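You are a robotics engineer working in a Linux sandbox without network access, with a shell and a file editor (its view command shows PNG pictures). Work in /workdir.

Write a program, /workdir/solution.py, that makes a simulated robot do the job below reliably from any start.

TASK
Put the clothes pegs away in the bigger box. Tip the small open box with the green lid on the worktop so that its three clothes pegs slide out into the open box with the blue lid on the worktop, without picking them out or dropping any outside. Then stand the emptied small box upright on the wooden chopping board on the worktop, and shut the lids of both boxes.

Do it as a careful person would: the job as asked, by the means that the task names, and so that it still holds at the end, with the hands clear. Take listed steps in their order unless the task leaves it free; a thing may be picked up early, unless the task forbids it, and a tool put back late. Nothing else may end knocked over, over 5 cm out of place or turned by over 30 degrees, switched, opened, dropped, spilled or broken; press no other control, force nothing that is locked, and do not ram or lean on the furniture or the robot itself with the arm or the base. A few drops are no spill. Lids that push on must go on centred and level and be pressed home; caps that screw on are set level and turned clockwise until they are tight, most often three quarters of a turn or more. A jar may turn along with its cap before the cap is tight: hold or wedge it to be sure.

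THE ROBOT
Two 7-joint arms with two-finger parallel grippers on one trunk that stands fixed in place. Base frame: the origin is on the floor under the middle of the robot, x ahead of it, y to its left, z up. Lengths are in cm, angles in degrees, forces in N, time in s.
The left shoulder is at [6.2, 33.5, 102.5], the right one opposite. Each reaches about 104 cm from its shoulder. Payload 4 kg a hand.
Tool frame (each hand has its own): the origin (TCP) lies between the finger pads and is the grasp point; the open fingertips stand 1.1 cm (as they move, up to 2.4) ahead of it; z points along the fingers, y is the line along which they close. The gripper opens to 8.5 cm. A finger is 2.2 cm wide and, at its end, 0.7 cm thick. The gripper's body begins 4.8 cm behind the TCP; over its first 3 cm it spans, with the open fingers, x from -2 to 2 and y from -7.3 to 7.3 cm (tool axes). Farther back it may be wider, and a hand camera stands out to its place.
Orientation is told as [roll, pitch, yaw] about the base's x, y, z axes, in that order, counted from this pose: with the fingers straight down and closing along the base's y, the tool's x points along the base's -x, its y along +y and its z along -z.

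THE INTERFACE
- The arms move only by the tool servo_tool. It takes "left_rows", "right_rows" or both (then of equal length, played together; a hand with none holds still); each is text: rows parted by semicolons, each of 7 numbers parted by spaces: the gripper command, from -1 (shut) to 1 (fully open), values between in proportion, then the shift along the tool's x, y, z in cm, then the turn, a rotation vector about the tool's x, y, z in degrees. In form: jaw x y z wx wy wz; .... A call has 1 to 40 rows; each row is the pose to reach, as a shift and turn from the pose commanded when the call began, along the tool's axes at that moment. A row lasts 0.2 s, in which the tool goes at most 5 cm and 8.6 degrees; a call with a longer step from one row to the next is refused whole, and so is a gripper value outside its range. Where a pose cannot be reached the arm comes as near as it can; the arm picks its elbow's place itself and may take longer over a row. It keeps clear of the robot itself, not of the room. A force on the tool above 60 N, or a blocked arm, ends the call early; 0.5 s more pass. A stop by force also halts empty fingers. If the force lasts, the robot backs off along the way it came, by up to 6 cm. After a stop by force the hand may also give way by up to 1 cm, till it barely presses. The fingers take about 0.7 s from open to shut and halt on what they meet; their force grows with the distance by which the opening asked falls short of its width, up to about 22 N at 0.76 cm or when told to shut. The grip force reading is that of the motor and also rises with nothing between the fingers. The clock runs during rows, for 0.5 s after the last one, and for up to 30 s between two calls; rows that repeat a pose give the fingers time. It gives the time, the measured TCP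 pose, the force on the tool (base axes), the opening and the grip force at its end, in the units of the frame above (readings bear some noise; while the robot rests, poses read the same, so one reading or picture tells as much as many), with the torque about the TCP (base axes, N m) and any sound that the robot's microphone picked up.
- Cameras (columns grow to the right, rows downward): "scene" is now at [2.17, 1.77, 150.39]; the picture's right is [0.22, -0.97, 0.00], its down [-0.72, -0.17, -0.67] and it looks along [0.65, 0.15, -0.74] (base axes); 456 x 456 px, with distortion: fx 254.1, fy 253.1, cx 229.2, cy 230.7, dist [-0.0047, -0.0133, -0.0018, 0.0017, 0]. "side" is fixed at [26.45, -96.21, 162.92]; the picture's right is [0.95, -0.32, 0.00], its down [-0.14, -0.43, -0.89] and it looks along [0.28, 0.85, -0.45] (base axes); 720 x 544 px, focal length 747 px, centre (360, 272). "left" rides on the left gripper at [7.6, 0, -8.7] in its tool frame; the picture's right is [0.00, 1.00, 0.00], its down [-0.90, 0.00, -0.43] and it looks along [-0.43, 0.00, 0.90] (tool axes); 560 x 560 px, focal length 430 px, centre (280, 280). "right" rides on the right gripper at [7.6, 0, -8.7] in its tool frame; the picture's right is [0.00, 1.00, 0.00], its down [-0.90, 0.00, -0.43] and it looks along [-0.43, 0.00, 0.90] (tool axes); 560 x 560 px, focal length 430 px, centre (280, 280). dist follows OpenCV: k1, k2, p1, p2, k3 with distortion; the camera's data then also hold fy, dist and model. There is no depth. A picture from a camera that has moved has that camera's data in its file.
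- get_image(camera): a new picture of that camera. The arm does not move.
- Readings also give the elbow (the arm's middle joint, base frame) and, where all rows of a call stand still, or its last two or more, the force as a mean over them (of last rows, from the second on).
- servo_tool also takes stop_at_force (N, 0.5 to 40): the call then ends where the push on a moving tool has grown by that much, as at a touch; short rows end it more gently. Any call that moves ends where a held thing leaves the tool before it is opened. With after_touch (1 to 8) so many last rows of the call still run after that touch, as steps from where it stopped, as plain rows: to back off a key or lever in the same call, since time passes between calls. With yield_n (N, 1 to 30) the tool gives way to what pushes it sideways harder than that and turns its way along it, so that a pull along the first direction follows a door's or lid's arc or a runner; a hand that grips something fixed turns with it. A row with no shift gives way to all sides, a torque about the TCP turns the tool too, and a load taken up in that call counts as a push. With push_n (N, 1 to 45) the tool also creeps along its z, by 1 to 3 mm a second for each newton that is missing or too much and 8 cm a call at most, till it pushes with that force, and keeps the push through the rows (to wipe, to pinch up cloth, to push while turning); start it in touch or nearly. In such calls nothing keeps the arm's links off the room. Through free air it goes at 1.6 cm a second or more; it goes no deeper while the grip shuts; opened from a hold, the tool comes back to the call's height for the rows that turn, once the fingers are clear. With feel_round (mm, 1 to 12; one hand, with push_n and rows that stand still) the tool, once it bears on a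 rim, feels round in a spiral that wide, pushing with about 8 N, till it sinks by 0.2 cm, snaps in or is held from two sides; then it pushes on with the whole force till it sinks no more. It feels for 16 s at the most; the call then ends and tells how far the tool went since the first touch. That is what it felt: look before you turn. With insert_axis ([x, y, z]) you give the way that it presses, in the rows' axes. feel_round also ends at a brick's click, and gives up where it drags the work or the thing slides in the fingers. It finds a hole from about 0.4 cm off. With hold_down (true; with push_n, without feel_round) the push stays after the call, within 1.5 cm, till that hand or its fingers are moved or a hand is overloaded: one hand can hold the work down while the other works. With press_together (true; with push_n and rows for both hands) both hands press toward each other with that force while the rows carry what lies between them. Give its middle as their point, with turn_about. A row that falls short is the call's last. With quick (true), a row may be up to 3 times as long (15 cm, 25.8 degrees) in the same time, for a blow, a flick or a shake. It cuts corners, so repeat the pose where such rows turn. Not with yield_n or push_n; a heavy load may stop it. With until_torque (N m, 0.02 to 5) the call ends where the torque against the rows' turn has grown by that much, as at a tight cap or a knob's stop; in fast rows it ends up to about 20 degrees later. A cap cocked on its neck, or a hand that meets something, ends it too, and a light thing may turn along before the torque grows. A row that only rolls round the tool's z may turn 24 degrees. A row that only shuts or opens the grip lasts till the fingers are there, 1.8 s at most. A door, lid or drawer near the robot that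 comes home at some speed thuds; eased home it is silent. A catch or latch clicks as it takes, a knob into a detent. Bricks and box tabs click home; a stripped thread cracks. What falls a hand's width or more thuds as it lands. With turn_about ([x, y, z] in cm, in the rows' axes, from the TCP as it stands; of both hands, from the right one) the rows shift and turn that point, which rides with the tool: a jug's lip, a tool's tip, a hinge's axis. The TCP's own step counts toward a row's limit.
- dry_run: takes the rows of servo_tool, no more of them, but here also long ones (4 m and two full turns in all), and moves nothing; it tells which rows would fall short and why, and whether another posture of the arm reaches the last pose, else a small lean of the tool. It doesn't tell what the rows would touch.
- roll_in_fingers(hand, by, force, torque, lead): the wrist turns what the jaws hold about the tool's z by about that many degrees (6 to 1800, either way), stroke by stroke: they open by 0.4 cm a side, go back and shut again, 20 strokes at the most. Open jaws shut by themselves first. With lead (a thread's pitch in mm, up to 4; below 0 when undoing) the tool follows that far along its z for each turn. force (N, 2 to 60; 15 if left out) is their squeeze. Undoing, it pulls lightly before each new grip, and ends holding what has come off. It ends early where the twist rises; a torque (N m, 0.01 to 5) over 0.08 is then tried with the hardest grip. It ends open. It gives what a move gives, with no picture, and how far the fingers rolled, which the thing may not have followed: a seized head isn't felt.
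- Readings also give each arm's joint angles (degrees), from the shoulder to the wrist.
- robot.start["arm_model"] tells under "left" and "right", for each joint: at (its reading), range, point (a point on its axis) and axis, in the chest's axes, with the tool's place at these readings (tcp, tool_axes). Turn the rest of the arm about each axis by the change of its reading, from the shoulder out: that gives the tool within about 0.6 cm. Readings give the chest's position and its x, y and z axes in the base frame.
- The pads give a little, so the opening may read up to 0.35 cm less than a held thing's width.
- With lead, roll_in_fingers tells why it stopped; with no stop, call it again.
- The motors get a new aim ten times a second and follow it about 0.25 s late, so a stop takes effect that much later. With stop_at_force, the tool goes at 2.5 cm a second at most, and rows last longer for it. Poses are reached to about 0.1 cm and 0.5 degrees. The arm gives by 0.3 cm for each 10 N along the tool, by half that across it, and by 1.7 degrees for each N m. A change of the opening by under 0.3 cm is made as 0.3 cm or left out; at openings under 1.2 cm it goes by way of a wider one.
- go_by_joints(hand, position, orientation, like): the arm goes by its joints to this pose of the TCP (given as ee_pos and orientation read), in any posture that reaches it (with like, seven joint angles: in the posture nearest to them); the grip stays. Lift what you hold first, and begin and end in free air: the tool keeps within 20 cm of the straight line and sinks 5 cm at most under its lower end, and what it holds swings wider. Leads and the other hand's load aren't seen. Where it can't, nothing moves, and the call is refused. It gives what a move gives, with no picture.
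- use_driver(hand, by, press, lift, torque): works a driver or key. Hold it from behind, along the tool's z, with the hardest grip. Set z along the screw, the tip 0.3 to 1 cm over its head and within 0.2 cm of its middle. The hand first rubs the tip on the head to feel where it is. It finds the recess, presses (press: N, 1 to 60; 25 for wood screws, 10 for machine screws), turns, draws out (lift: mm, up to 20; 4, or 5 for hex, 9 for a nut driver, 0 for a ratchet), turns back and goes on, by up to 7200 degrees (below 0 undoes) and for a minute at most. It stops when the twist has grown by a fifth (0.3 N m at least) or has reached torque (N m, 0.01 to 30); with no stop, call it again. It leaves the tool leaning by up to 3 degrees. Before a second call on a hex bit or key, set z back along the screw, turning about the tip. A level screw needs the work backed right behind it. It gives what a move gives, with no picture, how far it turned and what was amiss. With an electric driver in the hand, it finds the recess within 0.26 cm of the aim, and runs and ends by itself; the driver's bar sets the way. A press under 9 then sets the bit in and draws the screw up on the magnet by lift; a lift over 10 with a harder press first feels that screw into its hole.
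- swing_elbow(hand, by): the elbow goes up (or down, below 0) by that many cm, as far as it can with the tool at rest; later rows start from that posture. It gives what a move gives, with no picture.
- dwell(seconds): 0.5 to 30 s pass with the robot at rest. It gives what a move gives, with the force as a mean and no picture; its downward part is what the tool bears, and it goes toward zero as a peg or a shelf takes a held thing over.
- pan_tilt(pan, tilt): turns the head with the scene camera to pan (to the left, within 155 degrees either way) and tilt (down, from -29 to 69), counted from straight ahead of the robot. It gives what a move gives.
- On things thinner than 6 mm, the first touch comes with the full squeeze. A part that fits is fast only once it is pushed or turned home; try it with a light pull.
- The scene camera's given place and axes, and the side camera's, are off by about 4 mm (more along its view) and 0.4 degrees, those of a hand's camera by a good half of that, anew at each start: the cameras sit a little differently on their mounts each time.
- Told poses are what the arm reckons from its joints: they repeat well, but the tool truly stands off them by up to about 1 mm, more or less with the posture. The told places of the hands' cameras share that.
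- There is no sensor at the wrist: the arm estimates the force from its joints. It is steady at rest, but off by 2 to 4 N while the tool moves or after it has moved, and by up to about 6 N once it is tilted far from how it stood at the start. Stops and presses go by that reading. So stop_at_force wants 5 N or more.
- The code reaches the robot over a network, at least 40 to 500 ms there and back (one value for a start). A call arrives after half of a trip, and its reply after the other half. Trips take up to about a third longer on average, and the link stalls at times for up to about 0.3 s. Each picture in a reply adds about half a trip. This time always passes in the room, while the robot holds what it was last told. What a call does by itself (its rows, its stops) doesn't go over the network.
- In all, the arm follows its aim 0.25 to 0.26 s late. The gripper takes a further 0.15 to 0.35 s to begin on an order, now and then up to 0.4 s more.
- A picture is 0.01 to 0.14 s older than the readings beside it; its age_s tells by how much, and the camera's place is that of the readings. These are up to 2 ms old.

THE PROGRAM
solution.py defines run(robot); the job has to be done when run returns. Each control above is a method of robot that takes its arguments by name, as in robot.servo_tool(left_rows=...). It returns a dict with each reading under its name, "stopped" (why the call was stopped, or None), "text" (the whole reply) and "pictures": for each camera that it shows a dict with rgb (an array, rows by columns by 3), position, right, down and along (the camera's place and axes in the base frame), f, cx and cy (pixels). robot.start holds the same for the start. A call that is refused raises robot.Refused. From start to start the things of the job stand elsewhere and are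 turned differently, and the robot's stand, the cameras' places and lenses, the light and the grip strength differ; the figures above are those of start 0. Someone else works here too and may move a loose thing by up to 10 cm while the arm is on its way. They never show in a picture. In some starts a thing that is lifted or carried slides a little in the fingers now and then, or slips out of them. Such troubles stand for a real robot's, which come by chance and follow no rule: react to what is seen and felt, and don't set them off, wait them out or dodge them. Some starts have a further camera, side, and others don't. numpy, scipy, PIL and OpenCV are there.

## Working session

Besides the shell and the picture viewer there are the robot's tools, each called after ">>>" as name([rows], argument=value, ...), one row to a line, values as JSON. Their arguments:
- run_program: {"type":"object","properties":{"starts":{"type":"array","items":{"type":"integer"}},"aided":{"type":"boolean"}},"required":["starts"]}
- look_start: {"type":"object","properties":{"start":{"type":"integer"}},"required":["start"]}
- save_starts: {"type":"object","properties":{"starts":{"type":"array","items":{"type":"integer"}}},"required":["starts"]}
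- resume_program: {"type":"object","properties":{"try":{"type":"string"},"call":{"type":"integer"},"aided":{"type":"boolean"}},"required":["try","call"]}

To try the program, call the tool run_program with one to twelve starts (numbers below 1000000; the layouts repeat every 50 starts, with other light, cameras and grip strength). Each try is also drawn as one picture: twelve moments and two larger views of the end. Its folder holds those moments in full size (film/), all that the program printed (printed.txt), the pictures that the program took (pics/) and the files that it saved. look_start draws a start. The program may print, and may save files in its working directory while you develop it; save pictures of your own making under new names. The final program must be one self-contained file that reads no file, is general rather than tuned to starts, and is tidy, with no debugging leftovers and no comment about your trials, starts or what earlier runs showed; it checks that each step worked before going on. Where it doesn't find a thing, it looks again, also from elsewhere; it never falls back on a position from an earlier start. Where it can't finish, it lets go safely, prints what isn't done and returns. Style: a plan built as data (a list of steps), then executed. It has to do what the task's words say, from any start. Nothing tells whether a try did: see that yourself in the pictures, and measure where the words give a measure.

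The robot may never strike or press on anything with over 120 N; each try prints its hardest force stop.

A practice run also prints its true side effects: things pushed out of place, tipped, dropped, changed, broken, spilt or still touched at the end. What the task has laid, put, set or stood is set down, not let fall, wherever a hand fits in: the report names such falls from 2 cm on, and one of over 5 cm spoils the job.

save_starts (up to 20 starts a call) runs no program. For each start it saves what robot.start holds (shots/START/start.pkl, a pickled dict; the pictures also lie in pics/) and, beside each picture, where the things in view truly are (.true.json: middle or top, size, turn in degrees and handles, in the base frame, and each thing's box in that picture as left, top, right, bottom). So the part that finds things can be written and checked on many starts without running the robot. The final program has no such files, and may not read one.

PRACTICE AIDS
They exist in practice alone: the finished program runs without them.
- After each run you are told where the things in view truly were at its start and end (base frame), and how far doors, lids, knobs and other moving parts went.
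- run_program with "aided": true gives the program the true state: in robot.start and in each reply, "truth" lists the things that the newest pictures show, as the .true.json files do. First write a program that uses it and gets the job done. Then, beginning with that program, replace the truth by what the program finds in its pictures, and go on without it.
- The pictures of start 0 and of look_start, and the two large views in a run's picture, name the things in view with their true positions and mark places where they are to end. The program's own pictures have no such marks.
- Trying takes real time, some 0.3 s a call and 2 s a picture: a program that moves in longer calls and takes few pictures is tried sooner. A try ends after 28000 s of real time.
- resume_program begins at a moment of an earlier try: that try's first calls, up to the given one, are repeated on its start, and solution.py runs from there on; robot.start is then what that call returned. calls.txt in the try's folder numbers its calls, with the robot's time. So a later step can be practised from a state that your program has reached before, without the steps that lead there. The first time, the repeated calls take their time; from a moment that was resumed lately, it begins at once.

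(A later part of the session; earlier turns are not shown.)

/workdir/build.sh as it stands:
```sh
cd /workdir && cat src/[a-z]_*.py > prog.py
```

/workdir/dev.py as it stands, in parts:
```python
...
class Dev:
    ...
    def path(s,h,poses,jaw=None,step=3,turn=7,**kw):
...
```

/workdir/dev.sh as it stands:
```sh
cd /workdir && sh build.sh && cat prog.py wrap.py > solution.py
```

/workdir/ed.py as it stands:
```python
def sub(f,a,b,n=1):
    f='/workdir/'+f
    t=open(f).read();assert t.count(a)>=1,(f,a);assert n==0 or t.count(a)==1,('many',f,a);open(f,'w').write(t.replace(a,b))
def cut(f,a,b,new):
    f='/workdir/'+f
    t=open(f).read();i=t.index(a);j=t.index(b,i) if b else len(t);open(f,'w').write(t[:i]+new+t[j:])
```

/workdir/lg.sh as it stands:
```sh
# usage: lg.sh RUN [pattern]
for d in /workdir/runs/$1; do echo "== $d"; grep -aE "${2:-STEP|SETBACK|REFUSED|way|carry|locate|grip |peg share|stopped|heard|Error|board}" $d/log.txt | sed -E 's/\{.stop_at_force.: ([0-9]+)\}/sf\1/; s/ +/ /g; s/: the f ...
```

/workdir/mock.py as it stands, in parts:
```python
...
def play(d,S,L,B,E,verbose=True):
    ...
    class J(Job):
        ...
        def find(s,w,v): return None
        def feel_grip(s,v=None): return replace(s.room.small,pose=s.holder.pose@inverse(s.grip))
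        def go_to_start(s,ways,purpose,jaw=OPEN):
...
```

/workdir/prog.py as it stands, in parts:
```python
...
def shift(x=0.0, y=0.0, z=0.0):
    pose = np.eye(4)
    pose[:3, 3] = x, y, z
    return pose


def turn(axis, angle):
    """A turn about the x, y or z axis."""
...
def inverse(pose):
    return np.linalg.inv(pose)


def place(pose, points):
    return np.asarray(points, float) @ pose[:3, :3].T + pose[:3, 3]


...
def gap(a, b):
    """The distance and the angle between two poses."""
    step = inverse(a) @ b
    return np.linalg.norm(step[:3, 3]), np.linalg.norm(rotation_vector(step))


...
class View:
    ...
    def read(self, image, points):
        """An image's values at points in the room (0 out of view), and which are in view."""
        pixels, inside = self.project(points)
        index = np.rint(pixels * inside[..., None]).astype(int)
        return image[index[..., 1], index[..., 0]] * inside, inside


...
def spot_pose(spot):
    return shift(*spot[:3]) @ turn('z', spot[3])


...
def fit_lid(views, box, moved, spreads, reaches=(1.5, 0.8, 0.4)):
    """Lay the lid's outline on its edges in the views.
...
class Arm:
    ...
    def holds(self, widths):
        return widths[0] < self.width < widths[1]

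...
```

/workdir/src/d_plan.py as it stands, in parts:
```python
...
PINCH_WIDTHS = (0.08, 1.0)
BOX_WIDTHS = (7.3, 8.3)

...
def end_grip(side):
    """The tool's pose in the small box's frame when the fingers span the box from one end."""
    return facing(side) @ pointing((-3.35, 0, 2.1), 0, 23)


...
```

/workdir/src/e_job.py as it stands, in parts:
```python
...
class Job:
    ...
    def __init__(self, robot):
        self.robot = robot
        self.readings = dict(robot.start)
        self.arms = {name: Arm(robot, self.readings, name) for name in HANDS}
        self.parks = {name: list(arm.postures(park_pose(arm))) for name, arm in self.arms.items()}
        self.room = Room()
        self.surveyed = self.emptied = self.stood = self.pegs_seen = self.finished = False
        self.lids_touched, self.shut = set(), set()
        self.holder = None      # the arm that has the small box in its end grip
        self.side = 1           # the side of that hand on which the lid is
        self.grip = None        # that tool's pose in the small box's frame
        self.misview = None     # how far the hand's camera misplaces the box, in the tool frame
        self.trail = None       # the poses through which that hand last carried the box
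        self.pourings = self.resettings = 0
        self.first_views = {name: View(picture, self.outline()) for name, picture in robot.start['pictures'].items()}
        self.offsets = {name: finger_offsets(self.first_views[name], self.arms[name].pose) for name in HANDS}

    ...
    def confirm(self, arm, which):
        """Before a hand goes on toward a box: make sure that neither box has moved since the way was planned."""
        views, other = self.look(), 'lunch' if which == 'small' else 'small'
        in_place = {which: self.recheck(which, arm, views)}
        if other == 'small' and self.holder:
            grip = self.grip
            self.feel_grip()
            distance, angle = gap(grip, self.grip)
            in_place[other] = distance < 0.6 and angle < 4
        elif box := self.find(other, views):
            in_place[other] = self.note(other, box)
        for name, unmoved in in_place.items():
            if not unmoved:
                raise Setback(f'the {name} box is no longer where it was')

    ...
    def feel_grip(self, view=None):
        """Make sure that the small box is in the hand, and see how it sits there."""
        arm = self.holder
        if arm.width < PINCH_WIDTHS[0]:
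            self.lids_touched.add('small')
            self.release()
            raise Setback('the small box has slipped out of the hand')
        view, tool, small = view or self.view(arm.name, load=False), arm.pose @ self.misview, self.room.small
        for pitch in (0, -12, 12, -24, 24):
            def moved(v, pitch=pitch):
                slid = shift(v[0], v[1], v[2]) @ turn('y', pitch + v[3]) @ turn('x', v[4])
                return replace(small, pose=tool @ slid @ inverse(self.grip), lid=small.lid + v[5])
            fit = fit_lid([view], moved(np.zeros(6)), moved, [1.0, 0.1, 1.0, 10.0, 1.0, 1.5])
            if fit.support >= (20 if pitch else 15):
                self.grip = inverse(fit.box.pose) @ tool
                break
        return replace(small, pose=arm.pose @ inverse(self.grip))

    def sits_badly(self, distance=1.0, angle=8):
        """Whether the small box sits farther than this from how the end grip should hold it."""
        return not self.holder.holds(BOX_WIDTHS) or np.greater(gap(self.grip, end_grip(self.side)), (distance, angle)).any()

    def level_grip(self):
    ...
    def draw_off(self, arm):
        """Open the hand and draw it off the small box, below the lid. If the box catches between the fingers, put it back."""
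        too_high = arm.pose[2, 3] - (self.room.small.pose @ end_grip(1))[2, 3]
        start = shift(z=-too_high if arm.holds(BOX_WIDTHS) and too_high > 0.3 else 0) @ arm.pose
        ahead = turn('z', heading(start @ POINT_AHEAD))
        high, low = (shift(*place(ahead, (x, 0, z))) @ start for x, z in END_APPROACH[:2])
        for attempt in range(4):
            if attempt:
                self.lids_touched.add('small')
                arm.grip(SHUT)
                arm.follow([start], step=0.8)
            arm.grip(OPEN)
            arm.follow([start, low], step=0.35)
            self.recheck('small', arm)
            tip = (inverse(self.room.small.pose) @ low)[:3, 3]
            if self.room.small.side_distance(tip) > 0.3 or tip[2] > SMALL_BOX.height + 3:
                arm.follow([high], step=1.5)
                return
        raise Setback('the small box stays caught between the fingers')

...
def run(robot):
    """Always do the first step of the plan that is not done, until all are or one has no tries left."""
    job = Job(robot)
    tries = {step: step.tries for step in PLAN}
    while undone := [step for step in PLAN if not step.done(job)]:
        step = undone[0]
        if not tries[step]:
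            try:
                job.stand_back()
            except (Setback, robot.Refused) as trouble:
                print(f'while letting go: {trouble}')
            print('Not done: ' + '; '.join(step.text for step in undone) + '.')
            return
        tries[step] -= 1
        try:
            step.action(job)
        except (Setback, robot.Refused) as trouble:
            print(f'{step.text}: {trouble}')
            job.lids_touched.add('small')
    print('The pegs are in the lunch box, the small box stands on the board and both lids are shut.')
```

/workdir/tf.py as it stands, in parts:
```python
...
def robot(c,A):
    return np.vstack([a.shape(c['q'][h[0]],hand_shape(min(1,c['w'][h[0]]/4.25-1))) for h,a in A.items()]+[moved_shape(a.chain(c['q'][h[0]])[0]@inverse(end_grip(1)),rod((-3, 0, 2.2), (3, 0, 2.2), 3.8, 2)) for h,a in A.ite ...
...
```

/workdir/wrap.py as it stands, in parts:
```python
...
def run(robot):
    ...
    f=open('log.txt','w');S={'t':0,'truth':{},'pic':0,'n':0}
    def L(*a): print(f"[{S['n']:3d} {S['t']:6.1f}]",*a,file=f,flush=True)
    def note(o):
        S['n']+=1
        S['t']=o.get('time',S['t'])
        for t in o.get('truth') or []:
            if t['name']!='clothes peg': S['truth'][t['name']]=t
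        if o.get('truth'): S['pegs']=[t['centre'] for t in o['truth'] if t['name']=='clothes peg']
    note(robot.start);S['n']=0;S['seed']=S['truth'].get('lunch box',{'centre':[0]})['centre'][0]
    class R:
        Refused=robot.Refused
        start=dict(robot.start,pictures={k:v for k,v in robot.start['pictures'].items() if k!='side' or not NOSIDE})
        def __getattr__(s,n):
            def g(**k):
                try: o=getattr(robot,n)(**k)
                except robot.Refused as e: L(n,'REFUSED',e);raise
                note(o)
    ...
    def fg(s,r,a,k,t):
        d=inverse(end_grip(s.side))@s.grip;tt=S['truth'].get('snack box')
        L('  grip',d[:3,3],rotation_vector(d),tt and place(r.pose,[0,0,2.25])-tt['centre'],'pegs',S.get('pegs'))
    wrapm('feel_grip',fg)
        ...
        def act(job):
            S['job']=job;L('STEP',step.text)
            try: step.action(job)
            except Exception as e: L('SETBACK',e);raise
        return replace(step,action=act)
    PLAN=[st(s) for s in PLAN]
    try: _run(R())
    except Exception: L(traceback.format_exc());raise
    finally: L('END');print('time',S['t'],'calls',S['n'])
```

View /workdir/runs/032_start3/film.png

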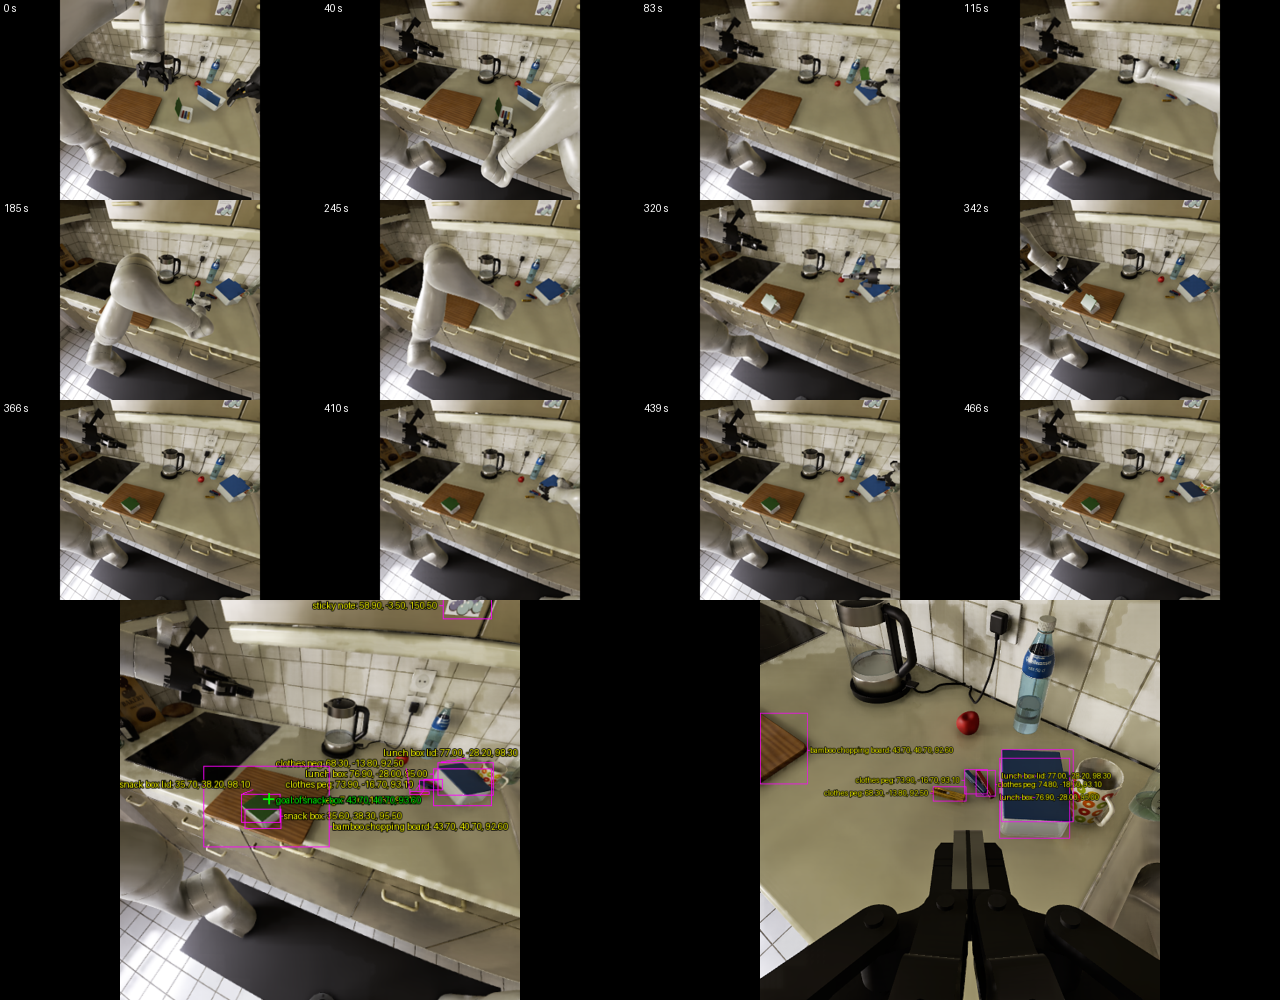

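```bash
cd /workdir; cat t18.py; W=150 sh lg.sh 032_start3 'STEP|lunch pegs|locate .* lunch' | sed -n '/see that/,$p' | head -20 | cut -c1-130
```

```text
"""t18.py RUN:call:side ... in-hand fits"""
from t10 import *
ims=[]
for a in sys.argv[1:]:
    run_,call,side=a.split(':');c=case_at('/workdir/runs/'+run_,int(call));side=int(side)
    A=arms(c);h=[h for h in HANDS if 7.3<c['w'][h[0]]<8.3][0];n=[n for n,cam in c['pics'] if cam==h][-1]
    R=np.vstack([x.shape(c['q'][k[0]],hand_shape(min(1,c['w'][k[0]]/4.25-1))) for k,x in A.items()])
    v0=View(pic(c['dir'],0,h),R);o=finger_offsets(v0,A[h].pose);p=pic(c['dir'],n,h);v=View(p,R,v0.tint,float(np.median(o)))
    cam=np.eye(4);cam[:3,:3]=np.transpose([p['right'],p['down'],p['along']]);cam[:3,3]=p['position']
    p0=pic(c['dir'],0,h);c0=np.eye(4);c0[:3,:3]=np.transpose([p0['right'],p0['down'],p0['along']]);c0[:3,3]=p0['position']
    tool=cam@inverse(c0)@A[h].pose;grip=end_grip(side);small=SMALL_BOX
    def moved(v): return replace(small,pose=tool@shift(v[0],v[1],v[2])@turn('y',v[3])@turn('x',v[4])@inverse(grip),lid=small.lid+v[5])
    b0=moved(np.zeros(6));f=fit_lid([v],b0,moved,[1.0,0.1,1.0,10.0,1.0,1.5])
    d=inverse(grip)@inverse(f.box.pose)@tool;print(a,d[:3,3],rotation_vector(d),round(f.box.lid,1),round(f.support))
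    im=v.rgb[:,:,::-1].astype(np.uint8).copy();im[v.hidden>0]=im[v.hidden>0]*0.7+[60,0,0]
    for b,col in ((b0,(0,255,255)),(f.box,(0,0,255))):
        o=b.lid_outline();px=v.project(place(b.pose@b.hinge(),np.c_[o,0*o[:,0]]))[0];cv2.polylines(im,[np.int32(px)],True,col,1)
    for q in lid_edges(v,f.box,0.4)[1]: cv2.circle(im,np.int32(q).tolist(),2,(255,255,255),-1)
    ims.append(im)
mont(ims,'mine/m.png',3,500)
[207 267.7] STEP see that the pegs lie in the lunch box
[211 267.7] lunch pegs 0.022
[211 267.7] STEP shut the small box
[280 364.0] STEP shut the lunch box
[284 364.0] locate True lunch [ 70.7 -18.8 92. ] -145.9 lid 114.8 ERR [-6.5 9.7] -179.9 lid 77.4 tilt 0 0.7s
[294 378.6] locate True lunch [ 71.3 -19.4 92. ] -145.6 lid 115.1 ERR [-5.9 9.1] -179.6 lid 77.7 tilt 0 0.6s
[299 385.1] locate True lunch [ 71.6 -19.7 92. ] -145.4 lid 115.2 ERR [-5.6 8.8] -179.4 lid 77.8 tilt 0 0.5s
[304 389.7] locate True lunch [ 72. -20.3 92. ] -145.4 lid 115.3 ERR [-5.2 8.2] -179.4 lid 77.9 tilt 0 0.6s
[316 420.3] locate True lunch [ 77.5 -28.4 92. ] 34.1 lid 37.5 ERR [0.3 0.1] 0.1 lid 0.1 tilt 0 1.7s
[316 420.3] STEP shut the lunch box
[320 420.3] locate True lunch [ 77.5 -28.4 92. ] 34.1 lid 37.6 ERR [0.3 0.1] 0.1 lid 0.2 tilt 0 1.5s
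[328 432.0] locate True lunch [ 77.4 -28.3 92. ] 34.0 lid 37.5 ERR [0.2 0.2] -0.0 lid 0.1 tilt 0 1.9s
[333 439.4] locate True lunch [ 77.3 -28.3 92. ] 33.9 lid 37.6 ERR [0.1 0.2] -0.1 lid 0.2 tilt 0 1.4s
[338 444.8] locate True lunch [ 77.3 -28.3 92. ] 33.9 lid 37.6 ERR [0.1 0.2] -0.1 lid 0.2 tilt 0 1.3s
[348 463.6] locate True lunch [ 77.3 -28.1 92. ] 34.4 lid -0.1 ERR [ 0.4 -0.1] 0.4 lid -0.1 tilt 0 1.6s
[348 463.6] STEP take the hands away and check
[352 463.6] locate True lunch [ 77.2 -28.1 92. ] 34.3 lid -0.3 ERR [ 0.3 -0.1] 0.3 lid -0.3 tilt 0 1.5s
```

```bash
cd /workdir; python3 - <<'EOF'
import glob,re,numpy as np
W=[]
for d in sorted(glob.glob('runs/02[459]*')+glob.glob('runs/030*')):
    t=open(d+'/log.txt',errors='replace').read()
    w=[float(x) for x in re.findall(r'j-1.0 .*? w (\S+)',t) if float(x)>5]
    if w: W.append((min(w),max(w)))
W=np.array(W);print(len(W),np.sort(W[:,0])[:8],np.sort(W[:,1])[-8:],np.sort(W[:,1]-W[:,0])[-8:])
EOF
```

```text
48 [7.99 7.99 7.99 7.99 7.99 7.99 7.99 7.99] [8.01 8.01 8.01 8.01 8.01 8.01 8.04 8.35] [0.   0.   0.   0.   0.   0.   0.   0.35]
```

```bash
cd /workdir; cat > /tmp/e5.py <<'EOF'
import sys; sys.path.insert(0,'/workdir')
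from ed import *
f='src/e_job.py'
sub('src/d_plan.py','BOX_WIDTHS = (7.3, 8.3)','BOX_WIDTHS = (7.6, 8.15)')
sub(f,'''if arm.holds(BOX_WIDTHS) and too_high > 0.3 else 0''','''if arm.width > BOX_WIDTHS[0] and too_high > 0.3 else 0''')
sub(f,'''        for pitch in (0, -12, 12, -24, 24):
            def moved(v, pitch=pitch):
                slid = shift(v[0], v[1], v[2]) @ turn('y', pitch + v[3]) @ turn('x', v[4])
                return replace(small, pose=tool @ slid @ inverse(self.grip), lid=small.lid + v[5])
            fit = fit_lid([view], moved(np.zeros(6)), moved, [1.0, 0.1, 1.0, 10.0, 1.0, 1.5])
            if fit.support >= (20 if pitch else 15):
                self.grip = inverse(fit.box.pose) @ tool
                break
''','''        for drop, pitch in itertools.product((0, 2), (0, -12, 12, -24, 24)):
            def moved(v, drop=drop, pitch=pitch):
                slid = shift(v[0] - drop, v[1], v[2]) @ turn('y', pitch + v[3]) @ turn('x', v[4])
                return replace(small, pose=tool @ slid @ inverse(self.grip), lid=small.lid + v[5])
            fit = fit_lid([view], moved(np.zeros(6)), moved, [1.0, 0.1, 1.0, 10.0, 1.0, 1.5])
            self.grip_seen = fit.support >= (20 if drop or pitch else 15)
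            if self.grip_seen:
                self.grip = inverse(fit.box.pose) @ tool
                break
''')
sub(f,'''        return not self.holder.holds(BOX_WIDTHS) or np.greater(gap(self.grip, end_grip(self.side)), (distance, angle)).any()
''','''        near = np.less(gap(self.grip, end_grip(self.side)), (distance, angle)).all()
        return not (near and self.grip_seen and self.holder.holds(BOX_WIDTHS))
''')
sub(f,'''        self.misview = None ''','''        self.grip_seen = False  # whether the last look at that hand showed it
        self.misview = None ''')
sub(f,'''            job.lids_touched.add('small')
''','''            job.lids_touched.update(('small', 'lunch'))
''')
sub(f,'''            in_place[other] = distance < 0.6 and angle < 4
''','''            in_place[other] = distance < 0.6 and angle < 4 and arm.holds(BOX_WIDTHS)
''')
sub('wrap.py',"L('  grip',d[:3,3]","s.grip_seen or L('SETBACK (NOFIT)');L('  grip',d[:3,3]")
sub('mock.py',"def feel_grip(s,v=None): return","def feel_grip(s,v=None): s.grip_seen=True;return")
EOF
python3 /tmp/e5.py; sed -i "s/^SLIP=.*/SLIP=[('lift',4),('lift',5),('lift',5),('lift',3),('board',4)]/" wrap.py; sh dev.sh; python3 mock.py 3 | cut -c1-200
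```

```text
3 14s n88 grip:r c10.0 y0 p23 h6 | POUR (1, 40, 22, 1.1) c10.0 z11.1 s22 | put 0.6 | green:l c1.5 y-13 p61 h7 | green:l c0.0 y-15 p62 h1 | blue:r c0.6 y15 p50 h4
```

>>> run_program(starts=[3,4,7,8,14,15], aided=true)

```text
start 3: the program ran to its end; ended at 314 s after 217 calls; force stops 0; side effects: none; picture: runs/033_start3/film.png
truly, at the start (base frame, cm): snack box middle [47.0, 0.0, 94.2], turned 0.0 degrees; lunch box middle [67.7, -16.0, 95.0], turned 56.0 degrees; clothes peg middle [47.0, 2.0, 92.9], turned 0.0 degrees; clothes peg middle [47.0, 0.0, 92.9], turned 0.0 degrees; clothes peg middle [47.0, -2.0, 92.9], turned 0.0 degrees; bamboo chopping board middle [43.7, 40.7, 92.6], turned -90.0 degrees; snack box lid middle [47.0, 5.9, 100.4], turned to 115.0 degrees (shut 0.0, open 115.0); lunch box lid middle [60.5, -11.2, 103.7], turned to 115.0 degrees (shut 0.0, open 115.0); clothes peg jaw middle [47.0, 2.0, 93.8], turned to -0.0 degrees (shut 0.0, open 13.0); clothes peg jaw middle [47.0, -2.0, 93.8], turned to -0.0 degrees (shut 0.0, open 13.0); clothes peg jaw middle [47.0, 0.0, 93.8], turned to -0.0 degrees (shut 0.0, open 13.0); sticky note middle [58.9, -3.5, 150.5], turned -90.0 degrees
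truly, at the end (base frame, cm): snack box middle [43.6, 39.9, 95.5], turned 46.0 degrees; lunch box middle [67.8, -16.0, 95.0], turned 56.0 degrees; clothes peg middle [70.0, -21.8, 93.5], turned 56.0 degrees; clothes peg middle [67.7, -19.3, 92.9], turned 64.0 degrees; clothes peg middle [64.7, -14.5, 92.9], turned 28.0 degrees; bamboo chopping board middle [43.7, 40.7, 92.6], turned -90.0 degrees; snack box lid middle [43.7, 39.8, 98.1], turned to -0.0 degrees (shut 0.0, open 115.0); lunch box lid middle [68.0, -16.1, 98.3], turned to -0.0 degrees (shut 0.0, open 115.0); red checked tea towel middle [55.8, -63.2, 136.2], its own corners [[55.0, -58.6, 121.7], [54.4, -67.2, 120.7], [56.2, -68.0, 121.2], [55.8, -59.2, 120.5]], 6% lying open; sticky note middle [58.9, -3.5, 150.5], turned -90.0 degrees
truly, parts that move: snack box lid turns from 0 (shut) to 115 (open) degrees: 115 at the start, -0 to 115 on the way, -0 at the end; lunch box lid turns from 0 (shut) to 115 (open) degrees: 115 at the start, -0 to 115 on the way, -0 at the end; clothes peg jaw turns from 0 (shut) to 13 (open) degrees: -0 at the start, -0 to -0 on the way, -0 at the end; clothes peg jaw turns from 0 (shut) to 13 (open) degrees: -0 at the start, -0 to -0 on the way, -0 at the end; clothes peg jaw turns from 0 (shut) to 13 (open) degrees: -0 at the start, -0 to -0 on the way, -0 at the end; food box cupboard drawer slides from 0 (shut) to 410 (open) mm: 0 at the start, 0 to 0 on the way, 0 at the end; bowl cupboard drawer slides from 0 (shut) to 410 (open) mm: 0 at the start, 0 to 0 on the way, 0 at the end; clothes peg jaw turns from 0 (shut) to 13 (open) degrees: -0 at the start, -0 to -0 on the way, -0 at the end
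tip the pegs into the lunch box: the right arm stopped short (slipped)
tip the pegs into the lunch box: the small box has slid in the fingers
The pegs are in the lunch box, the small box stands on the board and both lids are shut.
time 311.1 calls 217

start 4: the program ran to its end; ended at 352 s after 208 calls; force stops 0; side effects: none; picture: runs/033_start4/film.png
truly, at the start (base frame, cm): snack box middle [52.0, 0.0, 94.2], turned 0.0 degrees; lunch box middle [68.2, -17.7, 95.0], turned 59.0 degrees; clothes peg middle [52.0, 2.0, 92.9], turned 0.0 degrees; clothes peg middle [52.0, 0.0, 92.9], turned 0.0 degrees; clothes peg middle [52.0, -2.0, 92.9], turned 0.0 degrees; bamboo chopping board middle [55.2, 43.5, 92.6], turned -27.0 degrees; snack box lid middle [52.0, 5.9, 100.4], turned to 115.0 degrees (shut 0.0, open 115.0); lunch box lid middle [60.8, -13.2, 103.7], turned to 115.0 degrees (shut 0.0, open 115.0); clothes peg jaw middle [52.0, 2.0, 93.8], turned to -0.0 degrees (shut 0.0, open 13.0); clothes peg jaw middle [52.0, 0.0, 93.8], turned to -0.0 degrees (shut 0.0, open 13.0); clothes peg jaw middle [52.0, -2.0, 93.8], turned to -0.0 degrees (shut 0.0, open 13.0); sticky note middle [63.9, -3.5, 150.5], turned -90.0 degrees
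truly, at the end (base frame, cm): snack box middle [54.4, 43.0, 95.5], turned 31.0 degrees; lunch box middle [68.3, -17.8, 95.0], turned 59.0 degrees; clothes peg middle [72.8, -20.1, 93.5], turned 58.0 degrees; clothes peg middle [71.8, -18.7, 93.5], turned 57.0 degrees; clothes peg middle [69.7, -16.7, 92.9], turned 58.0 degrees; bamboo chopping board middle [55.2, 43.5, 92.6], turned -27.0 degrees; snack box lid middle [54.5, 42.9, 98.1], turned to -0.0 degrees (shut 0.0, open 115.0); lunch box lid middle [68.4, -17.8, 98.3], turned to -0.0 degrees (shut 0.0, open 115.0); sticky note middle [63.9, -3.5, 150.5], turned -90.0 degrees
truly, parts that move: snack box lid turns from 0 (shut) to 115 (open) degrees: 115 at the start, -0 to 115 on the way, -0 at the end; lunch box lid turns from 0 (shut) to 115 (open) degrees: 115 at the start, -0 to 115 on the way, -0 at the end; clothes peg jaw turns from 0 (shut) to 13 (open) degrees: -0 at the start, -0 to -0 on the way, -0 at the end; clothes peg jaw turns from 0 (shut) to 13 (open) degrees: -0 at the start, -0 to -0 on the way, -0 at the end; clothes peg jaw turns from 0 (shut) to 13 (open) degrees: -0 at the start, -0 to -0 on the way, -0 at the end; clothes peg jaw turns from 0 (shut) to 13 (open) degrees: -0 at the start, -0 to -0 on the way, -0 at the end; food box cupboard drawer slides from 0 (shut) to 410 (open) mm: 0 at the start, 0 to 0 on the way, 0 at the end; bowl cupboard drawer slides from 0 (shut) to 410 (open) mm: 0 at the start, 0 to 0 on the way, 0 at the end
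tip the pegs into the lunch box: the right arm stopped short (slipped)
tip the pegs into the lunch box: the small box has slid in the fingers
The pegs are in the lunch box, the small box stands on the board and both lids are shut.
time 346.3 calls 208

start 7: the program ran to its end; ended at 296 s after 207 calls; force stops 0; side effects: none; picture: runs/033_start7/film.png
truly, at the start (base frame, cm): snack box middle [52.0, -5.0, 94.2], turned 0.0 degrees; lunch box middle [72.2, -21.8, 95.0], turned 155.0 degrees; clothes peg middle [52.0, -3.0, 92.9], turned 0.0 degrees; clothes peg middle [52.0, -5.0, 92.9], turned 0.0 degrees; clothes peg middle [52.0, -7.0, 92.9], turned 0.0 degrees; bamboo chopping board middle [59.4, 42.5, 92.6], turned -7.0 degrees; snack box lid middle [52.0, 0.9, 100.4], turned to 115.0 degrees (shut 0.0, open 115.0); lunch box lid middle [68.5, -29.7, 103.7], turned to 115.0 degrees (shut 0.0, open 115.0); clothes peg jaw middle [52.0, -3.0, 93.8], turned to -0.0 degrees (shut 0.0, open 13.0); clothes peg jaw middle [52.0, -5.0, 93.8], turned to -0.0 degrees (shut 0.0, open 13.0); clothes peg jaw middle [52.0, -7.0, 93.8], turned to -0.0 degrees (shut 0.0, open 13.0)
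truly, at the end (base frame, cm): snack box middle [59.9, 42.9, 95.5], turned 60.0 degrees; lunch box middle [72.3, -21.7, 95.0], turned 155.0 degrees; clothes peg middle [69.0, -24.6, 92.9], turned -38.0 degrees; clothes peg middle [71.4, -21.8, 93.5], turned -30.0 degrees; clothes peg middle [74.2, -17.2, 92.9], turned -28.0 degrees; bamboo chopping board middle [59.4, 42.5, 92.6], turned -7.0 degrees; snack box lid middle [60.0, 42.8, 98.1], turned to -0.0 degrees (shut 0.0, open 115.0); lunch box lid middle [72.4, -21.6, 98.3], turned to -0.0 degrees (shut 0.0, open 115.0)
truly, parts that move: snack box lid turns from 0 (shut) to 115 (open) degrees: 115 at the start, -0 to 115 on the way, -0 at the end; lunch box lid turns from 0 (shut) to 115 (open) degrees: 115 at the start, -0 to 115 on the way, -0 at the end; clothes peg jaw turns from 0 (shut) to 13 (open) degrees: -0 at the start, -0 to -0 on the way, -0 at the end; clothes peg jaw turns from 0 (shut) to 13 (open) degrees: -0 at the start, -0 to -0 on the way, -0 at the end; clothes peg jaw turns from 0 (shut) to 13 (open) degrees: -0 at the start, -0 to -0 on the way, -0 at the end; lid turns from 0 (shut) to 82 (open) degrees: -0 at the start, -0 to -0 on the way, -0 at the end; bowl cupboard drawer slides from 0 (shut) to 410 (open) mm: 0 at the start, 0 to 0 on the way, 0 at the end; food box cupboard drawer slides from 0 (shut) to 410 (open) mm: 0 at the start, 0 to 0 on the way, 0 at the end
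tip the pegs into the lunch box: the left arm stopped short (slipped)
tip the pegs into the lunch box: the small box has slid in the fingers
The pegs are in the lunch box, the small box stands on the board and both lids are shut.
time 293.8 calls 207

start 8: the program ran to its end; ended at 322 s after 202 calls; force stops 0; side effects: none; picture: runs/033_start8/film.png
truly, at the start (base frame, cm): snack box middle [52.0, 0.0, 94.2], turned 0.0 degrees; lunch box middle [59.4, -31.1, 95.0], turned 146.0 degrees; clothes peg middle [52.0, 2.0, 92.9], turned 0.0 degrees; clothes peg middle [52.0, 0.0, 92.9], turned 0.0 degrees; clothes peg middle [52.0, -2.0, 92.9], turned 0.0 degrees; bamboo chopping board middle [54.9, 37.9, 92.6], turned 161.0 degrees; snack box lid middle [52.0, 5.9, 100.4], turned to 115.0 degrees (shut 0.0, open 115.0); lunch box lid middle [54.5, -38.3, 103.7], turned to 115.0 degrees (shut 0.0, open 115.0); clothes peg jaw middle [52.0, 2.0, 93.8], turned to -0.0 degrees (shut 0.0, open 13.0); clothes peg jaw middle [52.0, 0.0, 93.8], turned to -0.0 degrees (shut 0.0, open 13.0); clothes peg jaw middle [52.0, -2.0, 93.8], turned to -0.0 degrees (shut 0.0, open 13.0); sticky note middle [63.9, -3.5, 150.5], turned -90.0 degrees
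truly, at the end (base frame, cm): snack box middle [54.9, 38.0, 95.5], turned -120.0 degrees; lunch box middle [59.4, -31.1, 95.0], turned 146.0 degrees; clothes peg middle [61.2, -28.3, 92.9], turned 154.0 degrees; clothes peg middle [60.0, -30.2, 92.9], turned 159.0 degrees; bamboo chopping board middle [54.9, 37.9, 92.6], turned 161.0 degrees; snack box lid middle [54.8, 38.1, 98.1], turned to -0.0 degrees (shut 0.0, open 115.0); lunch box lid middle [59.5, -30.9, 98.3], turned to -0.0 degrees (shut 0.0, open 115.0); red checked tea towel middle [60.8, -63.2, 136.2], its own corners [[60.0, -58.6, 121.7], [59.4, -67.2, 120.7], [61.2, -68.0, 121.2], [60.8, -59.2, 120.5]], 6% lying open; sticky note middle [63.9, -3.5, 150.5], turned -90.0 degrees; clothes peg jaw middle [61.1, -28.4, 93.9], turned to -0.0 degrees (shut 0.0, open 13.0)
truly, parts that move: snack box lid turns from 0 (shut) to 115 (open) degrees: 115 at the start, -0 to 115 on the way, -0 at the end; lunch box lid turns from 0 (shut) to 115 (open) degrees: 115 at the start, -0 to 115 on the way, -0 at the end; clothes peg jaw turns from 0 (shut) to 13 (open) degrees: -0 at the start, -0 to -0 on the way, -0 at the end; clothes peg jaw turns from 0 (shut) to 13 (open) degrees: -0 at the start, -0 to -0 on the way, -0 at the end; clothes peg jaw turns from 0 (shut) to 13 (open) degrees: -0 at the start, -0 to -0 on the way, -0 at the end; food box cupboard drawer slides from 0 (shut) to 410 (open) mm: 0 at the start, 0 to 0 on the way, 0 at the end; bowl cupboard drawer slides from 0 (shut) to 410 (open) mm: 0 at the start, 0 to 0 on the way, 0 at the end; clothes peg jaw turns from 0 (shut) to 13 (open) degrees: -0 at the start, -0 to -0 on the way, -0 at the end
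stand the small box on the board: the left arm stopped short (slipped)
The pegs are in the lunch box, the small box stands on the board and both lids are shut.
time 318.9 calls 202

start 14: the program ran to its end; ended at 351 s after 201 calls; force stops 0; side effects: none; picture: runs/033_start14/film.png
truly, at the start (base frame, cm): snack box middle [57.0, 5.0, 94.2], turned 0.0 degrees; lunch box middle [56.0, -33.3, 95.1], turned -155.0 degrees; clothes peg middle [57.0, 7.0, 92.9], turned 0.0 degrees; clothes peg middle [57.0, 5.0, 92.9], turned 0.0 degrees; clothes peg middle [57.0, 3.0, 92.9], turned 0.0 degrees; bamboo chopping board middle [62.6, 47.5, 92.6], turned 87.0 degrees; snack box lid middle [57.0, 10.9, 100.4], turned to 115.0 degrees (shut 0.0, open 115.0); lunch box lid middle [59.7, -41.1, 103.8], turned to 115.0 degrees (shut 0.0, open 115.0); clothes peg jaw middle [57.0, 7.0, 93.8], turned to -0.0 degrees (shut 0.0, open 13.0); clothes peg jaw middle [57.0, 5.0, 93.8], turned to -0.0 degrees (shut 0.0, open 13.0); clothes peg jaw middle [57.0, 3.0, 93.8], turned to -0.0 degrees (shut 0.0, open 13.0); sticky note middle [68.9, 1.5, 150.5], turned -90.0 degrees
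truly, at the end (base frame, cm): snack box middle [62.7, 47.8, 95.5], turned 47.0 degrees; lunch box middle [55.9, -33.2, 95.1], turned -155.0 degrees; clothes peg middle [54.5, -34.8, 93.0], turned -56.0 degrees; clothes peg middle [56.9, -33.2, 93.6], turned -59.0 degrees; clothes peg middle [58.4, -32.4, 93.6], turned -61.0 degrees; bamboo chopping board middle [62.6, 47.5, 92.6], turned 87.0 degrees; snack box lid middle [62.8, 47.7, 98.1], turned to -0.0 degrees (shut 0.0, open 115.0); lunch box lid middle [55.8, -33.0, 98.4], turned to -0.0 degrees (shut 0.0, open 115.0); red checked tea towel middle [65.8, -58.2, 136.2], its own corners [[65.0, -53.6, 121.7], [64.4, -62.2, 120.7], [66.2, -63.0, 121.2], [65.8, -54.2, 120.5]], 6% lying open; clothes peg jaw middle [55.2, -34.3, 93.0], turned to -0.0 degrees (shut 0.0, open 13.0)
truly, parts that move: snack box lid turns from 0 (shut) to 115 (open) degrees: 115 at the start, -0 to 115 on the way, -0 at the end; lunch box lid turns from 0 (shut) to 115 (open) degrees: 115 at the start, -0 to 115 on the way, -0 at the end; clothes peg jaw turns from 0 (shut) to 13 (open) degrees: -0 at the start, -0 to -0 on the way, -0 at the end; clothes peg jaw turns from 0 (shut) to 13 (open) degrees: -0 at the start, -0 to -0 on the way, -0 at the end; clothes peg jaw turns from 0 (shut) to 13 (open) degrees: -0 at the start, -0 to -0 on the way, -0 at the end; food box cupboard drawer slides from 0 (shut) to 410 (open) mm: 0 at the start, 0 to 0 on the way, 0 at the end; bowl cupboard drawer slides from 0 (shut) to 410 (open) mm: 0 at the start, 0 to 0 on the way, 0 at the end; clothes peg jaw turns from 0 (shut) to 13 (open) degrees: -0 at the start, -0 to -0 on the way, -0 at the end
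tip the pegs into the lunch box: the right arm stopped short (slipped)
tip the pegs into the lunch box: the small box has slid in the fingers
The pegs are in the lunch box, the small box stands on the board and both lids are shut.
time 345.8 calls 201

start 15: the program ran to its end; ended at 411 s after 226 calls; force stops 0; side effects: none; picture: runs/033_start15/film.png
truly, at the start (base frame, cm): snack box middle [47.0, -5.0, 94.2], turned 0.0 degrees; lunch box middle [76.3, -24.1, 95.0], turned -33.0 degrees; clothes peg middle [47.0, -3.0, 92.9], turned 0.0 degrees; clothes peg middle [47.0, -5.0, 92.9], turned 0.0 degrees; clothes peg middle [47.0, -7.0, 92.9], turned 0.0 degrees; bamboo chopping board middle [51.1, 32.4, 92.6], turned -146.0 degrees; snack box lid middle [47.0, 0.9, 100.4], turned to 115.0 degrees (shut 0.0, open 115.0); lunch box lid middle [81.0, -16.8, 103.7], turned to 115.0 degrees (shut 0.0, open 115.0); clothes peg jaw middle [47.0, -3.0, 93.8], turned to -0.0 degrees (shut 0.0, open 13.0); clothes peg jaw middle [47.0, -5.0, 93.8], turned to -0.0 degrees (shut 0.0, open 13.0); clothes peg jaw middle [47.0, -7.0, 93.8], turned to -0.0 degrees (shut 0.0, open 13.0); sticky note middle [58.9, -8.5, 150.5], turned -90.0 degrees
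truly, at the end (base frame, cm): snack box middle [51.3, 32.3, 95.5], turned 59.0 degrees; lunch box middle [76.3, -24.1, 95.0], turned -33.0 degrees; clothes peg middle [76.5, -29.5, 92.9], turned -24.0 degrees; clothes peg middle [78.2, -28.3, 92.9], turned -22.0 degrees; clothes peg middle [79.4, -25.3, 93.5], turned -31.0 degrees; bamboo chopping board middle [51.1, 32.4, 92.6], turned -146.0 degrees; snack box lid middle [51.5, 32.2, 98.1], turned to -0.0 degrees (shut 0.0, open 115.0); lunch box lid middle [76.2, -24.3, 98.3], turned to -0.0 degrees (shut 0.0, open 115.0); sticky note middle [58.9, -8.5, 150.5], turned -90.0 degrees
truly, parts that move: snack box lid turns from 0 (shut) to 115 (open) degrees: 115 at the start, -0 to 115 on the way, -0 at the end; lunch box lid turns from 0 (shut) to 115 (open) degrees: 115 at the start, -0 to 115 on the way, -0 at the end; clothes peg jaw turns from 0 (shut) to 13 (open) degrees: -0 at the start, -0 to -0 on the way, -0 at the end; clothes peg jaw turns from 0 (shut) to 13 (open) degrees: -0 at the start, -0 to -0 on the way, -0 at the end; clothes peg jaw turns from 0 (shut) to 13 (open) degrees: -0 at the start, -0 to -0 on the way, -0 at the end; clothes peg jaw turns from 0 (shut) to 13 (open) degrees: -0 at the start, -0 to -0 on the way, -0 at the end; lid turns from 0 (shut) to 82 (open) degrees: -0 at the start, -0 to -0 on the way, -0 at the end; cup cupboard door turns from 0 (shut) to 100 (open) degrees: 0 at the start, 0 to 0 on the way, 0 at the end
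tip the pegs into the lunch box: the left arm stopped short (slipped)
tip the pegs into the lunch box: the small box has slid in the fingers
The pegs are in the lunch box, the small box stands on the board and both lids are shut.
time 406.3 calls 226
```

```bash
cd /workdir; cat > /tmp/e6.py <<'EOF'
import sys; sys.path.insert(0,'/workdir')
from ed import *
sub('wrap.py','''    note(robot.start);S['n']=0;''','''        if o.get('truth') and 'job' in S and S['job'].emptied and 'lunch box' in S['truth']:
            b=S['truth']['lunch box'];P=inverse(spot_pose([*b['centre'][:2],92,b['yaw']]))
            ins=[bool((np.abs(place(P,c))<[8.5,6,4]).all()) for c in S['pegs']]
            S['in']=max(S.get('in',0),sum(ins));S['out']=max(S.get('out',0),len(ins)-sum(ins))
    note(robot.start);S['n']=0;''')
sub('wrap.py',"finally: L('END');print('time',S['t'],'calls',S['n'])","finally: L('END');print('pegs in',S.get('in'),'out',S.get('out'))")
EOF
python3 /tmp/e6.py; sed -i "s/^SLIP=.*/SLIP=[]/" wrap.py; sh dev.sh; python3 summ.py 033 | cut -c1-330 | grep -E "start|!!|\?\?" | cut -c1-150 | head -40
```

```text
033_start3 grip/box:r c9.9 y0 p23 | 
   !![34] SETBACK (injected slip) lift at 7.1 w 8.07
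   !![34] SETBACK the right arm stopped short (slipped)
   !![35] SETBACK (NOFIT)
   !![36] SETBACK (NOFIT)
   !![47] SETBACK the small box has slid in the fingers
   !![73] SETBACK (NOFIT)
   !![88] SETBACK (NOFIT)
   !![99] SETBACK (NOFIT)
   !![104] SETBACK (NOFIT)
   ??[217] locate True small [44.4 40.4 93.3] 46.7 lid -0.7 ERR [0.8 0.5] 0.7 lid -0.7 tilt 0 1.9s
033_start4 grip/box:r c7.8 y0 p23 | 
   !![33] SETBACK (injected slip) lift at 6.9 w 8.44
   !![33] SETBACK the right arm stopped short (slipped)
   !![34] SETBACK (NOFIT)
   !![35] SETBACK (NOFIT)
   !![46] SETBACK the small box has slid in the fingers
   !![108] SETBACK (NOFIT)
   ??[208] locate True small [54.7 43. 93.3] 32.4 lid -4.1 ERR [ 0.3 -0. ] 1.4 lid -4.1 tilt 0 2.1s
033_start7 grip/box:l c9.4 y0 p23 | 
   !![34] SETBACK (injected slip) lift at 6.8 w 8.54
   !![34] SETBACK the left arm stopped short (slipped)
   !![35] SETBACK (NOFIT)
   !![36] SETBACK (NOFIT)
   !![38] SETBACK (NOFIT)
   !![47] SETBACK the small box has slid in the fingers
033_start8 move/rim:r c1.8 y180 p90 | grip/box:l c5.0 y-0 p23 | lunch box c5.6 (-1, -30, 4, 2.3) | [76]thud | 
   !![86] SETBACK (injected slip) board at 4.2 w 8.06
   !![86] SETBACK the left arm stopped short (slipped)
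033_start14 grip/box:r c6.4 y0 p23 | 
   !![32] SETBACK (injected slip) lift at 4.5 w 8.4
   !![32] SETBACK the right arm stopped short (slipped)
   !![45] SETBACK the small box has slid in the fingers
033_start15 grip/box:l c6.5 y-0 p23 | 
   !![34] SETBACK (injected slip) lift at 4.7 w 8.16
   !![34] SETBACK the left arm stopped short (slipped)
   !![47] SETBACK the small box has slid in the fingers
   !![92] SETBACK (NOFIT)
   !![114] SETBACK (NOFIT)
```

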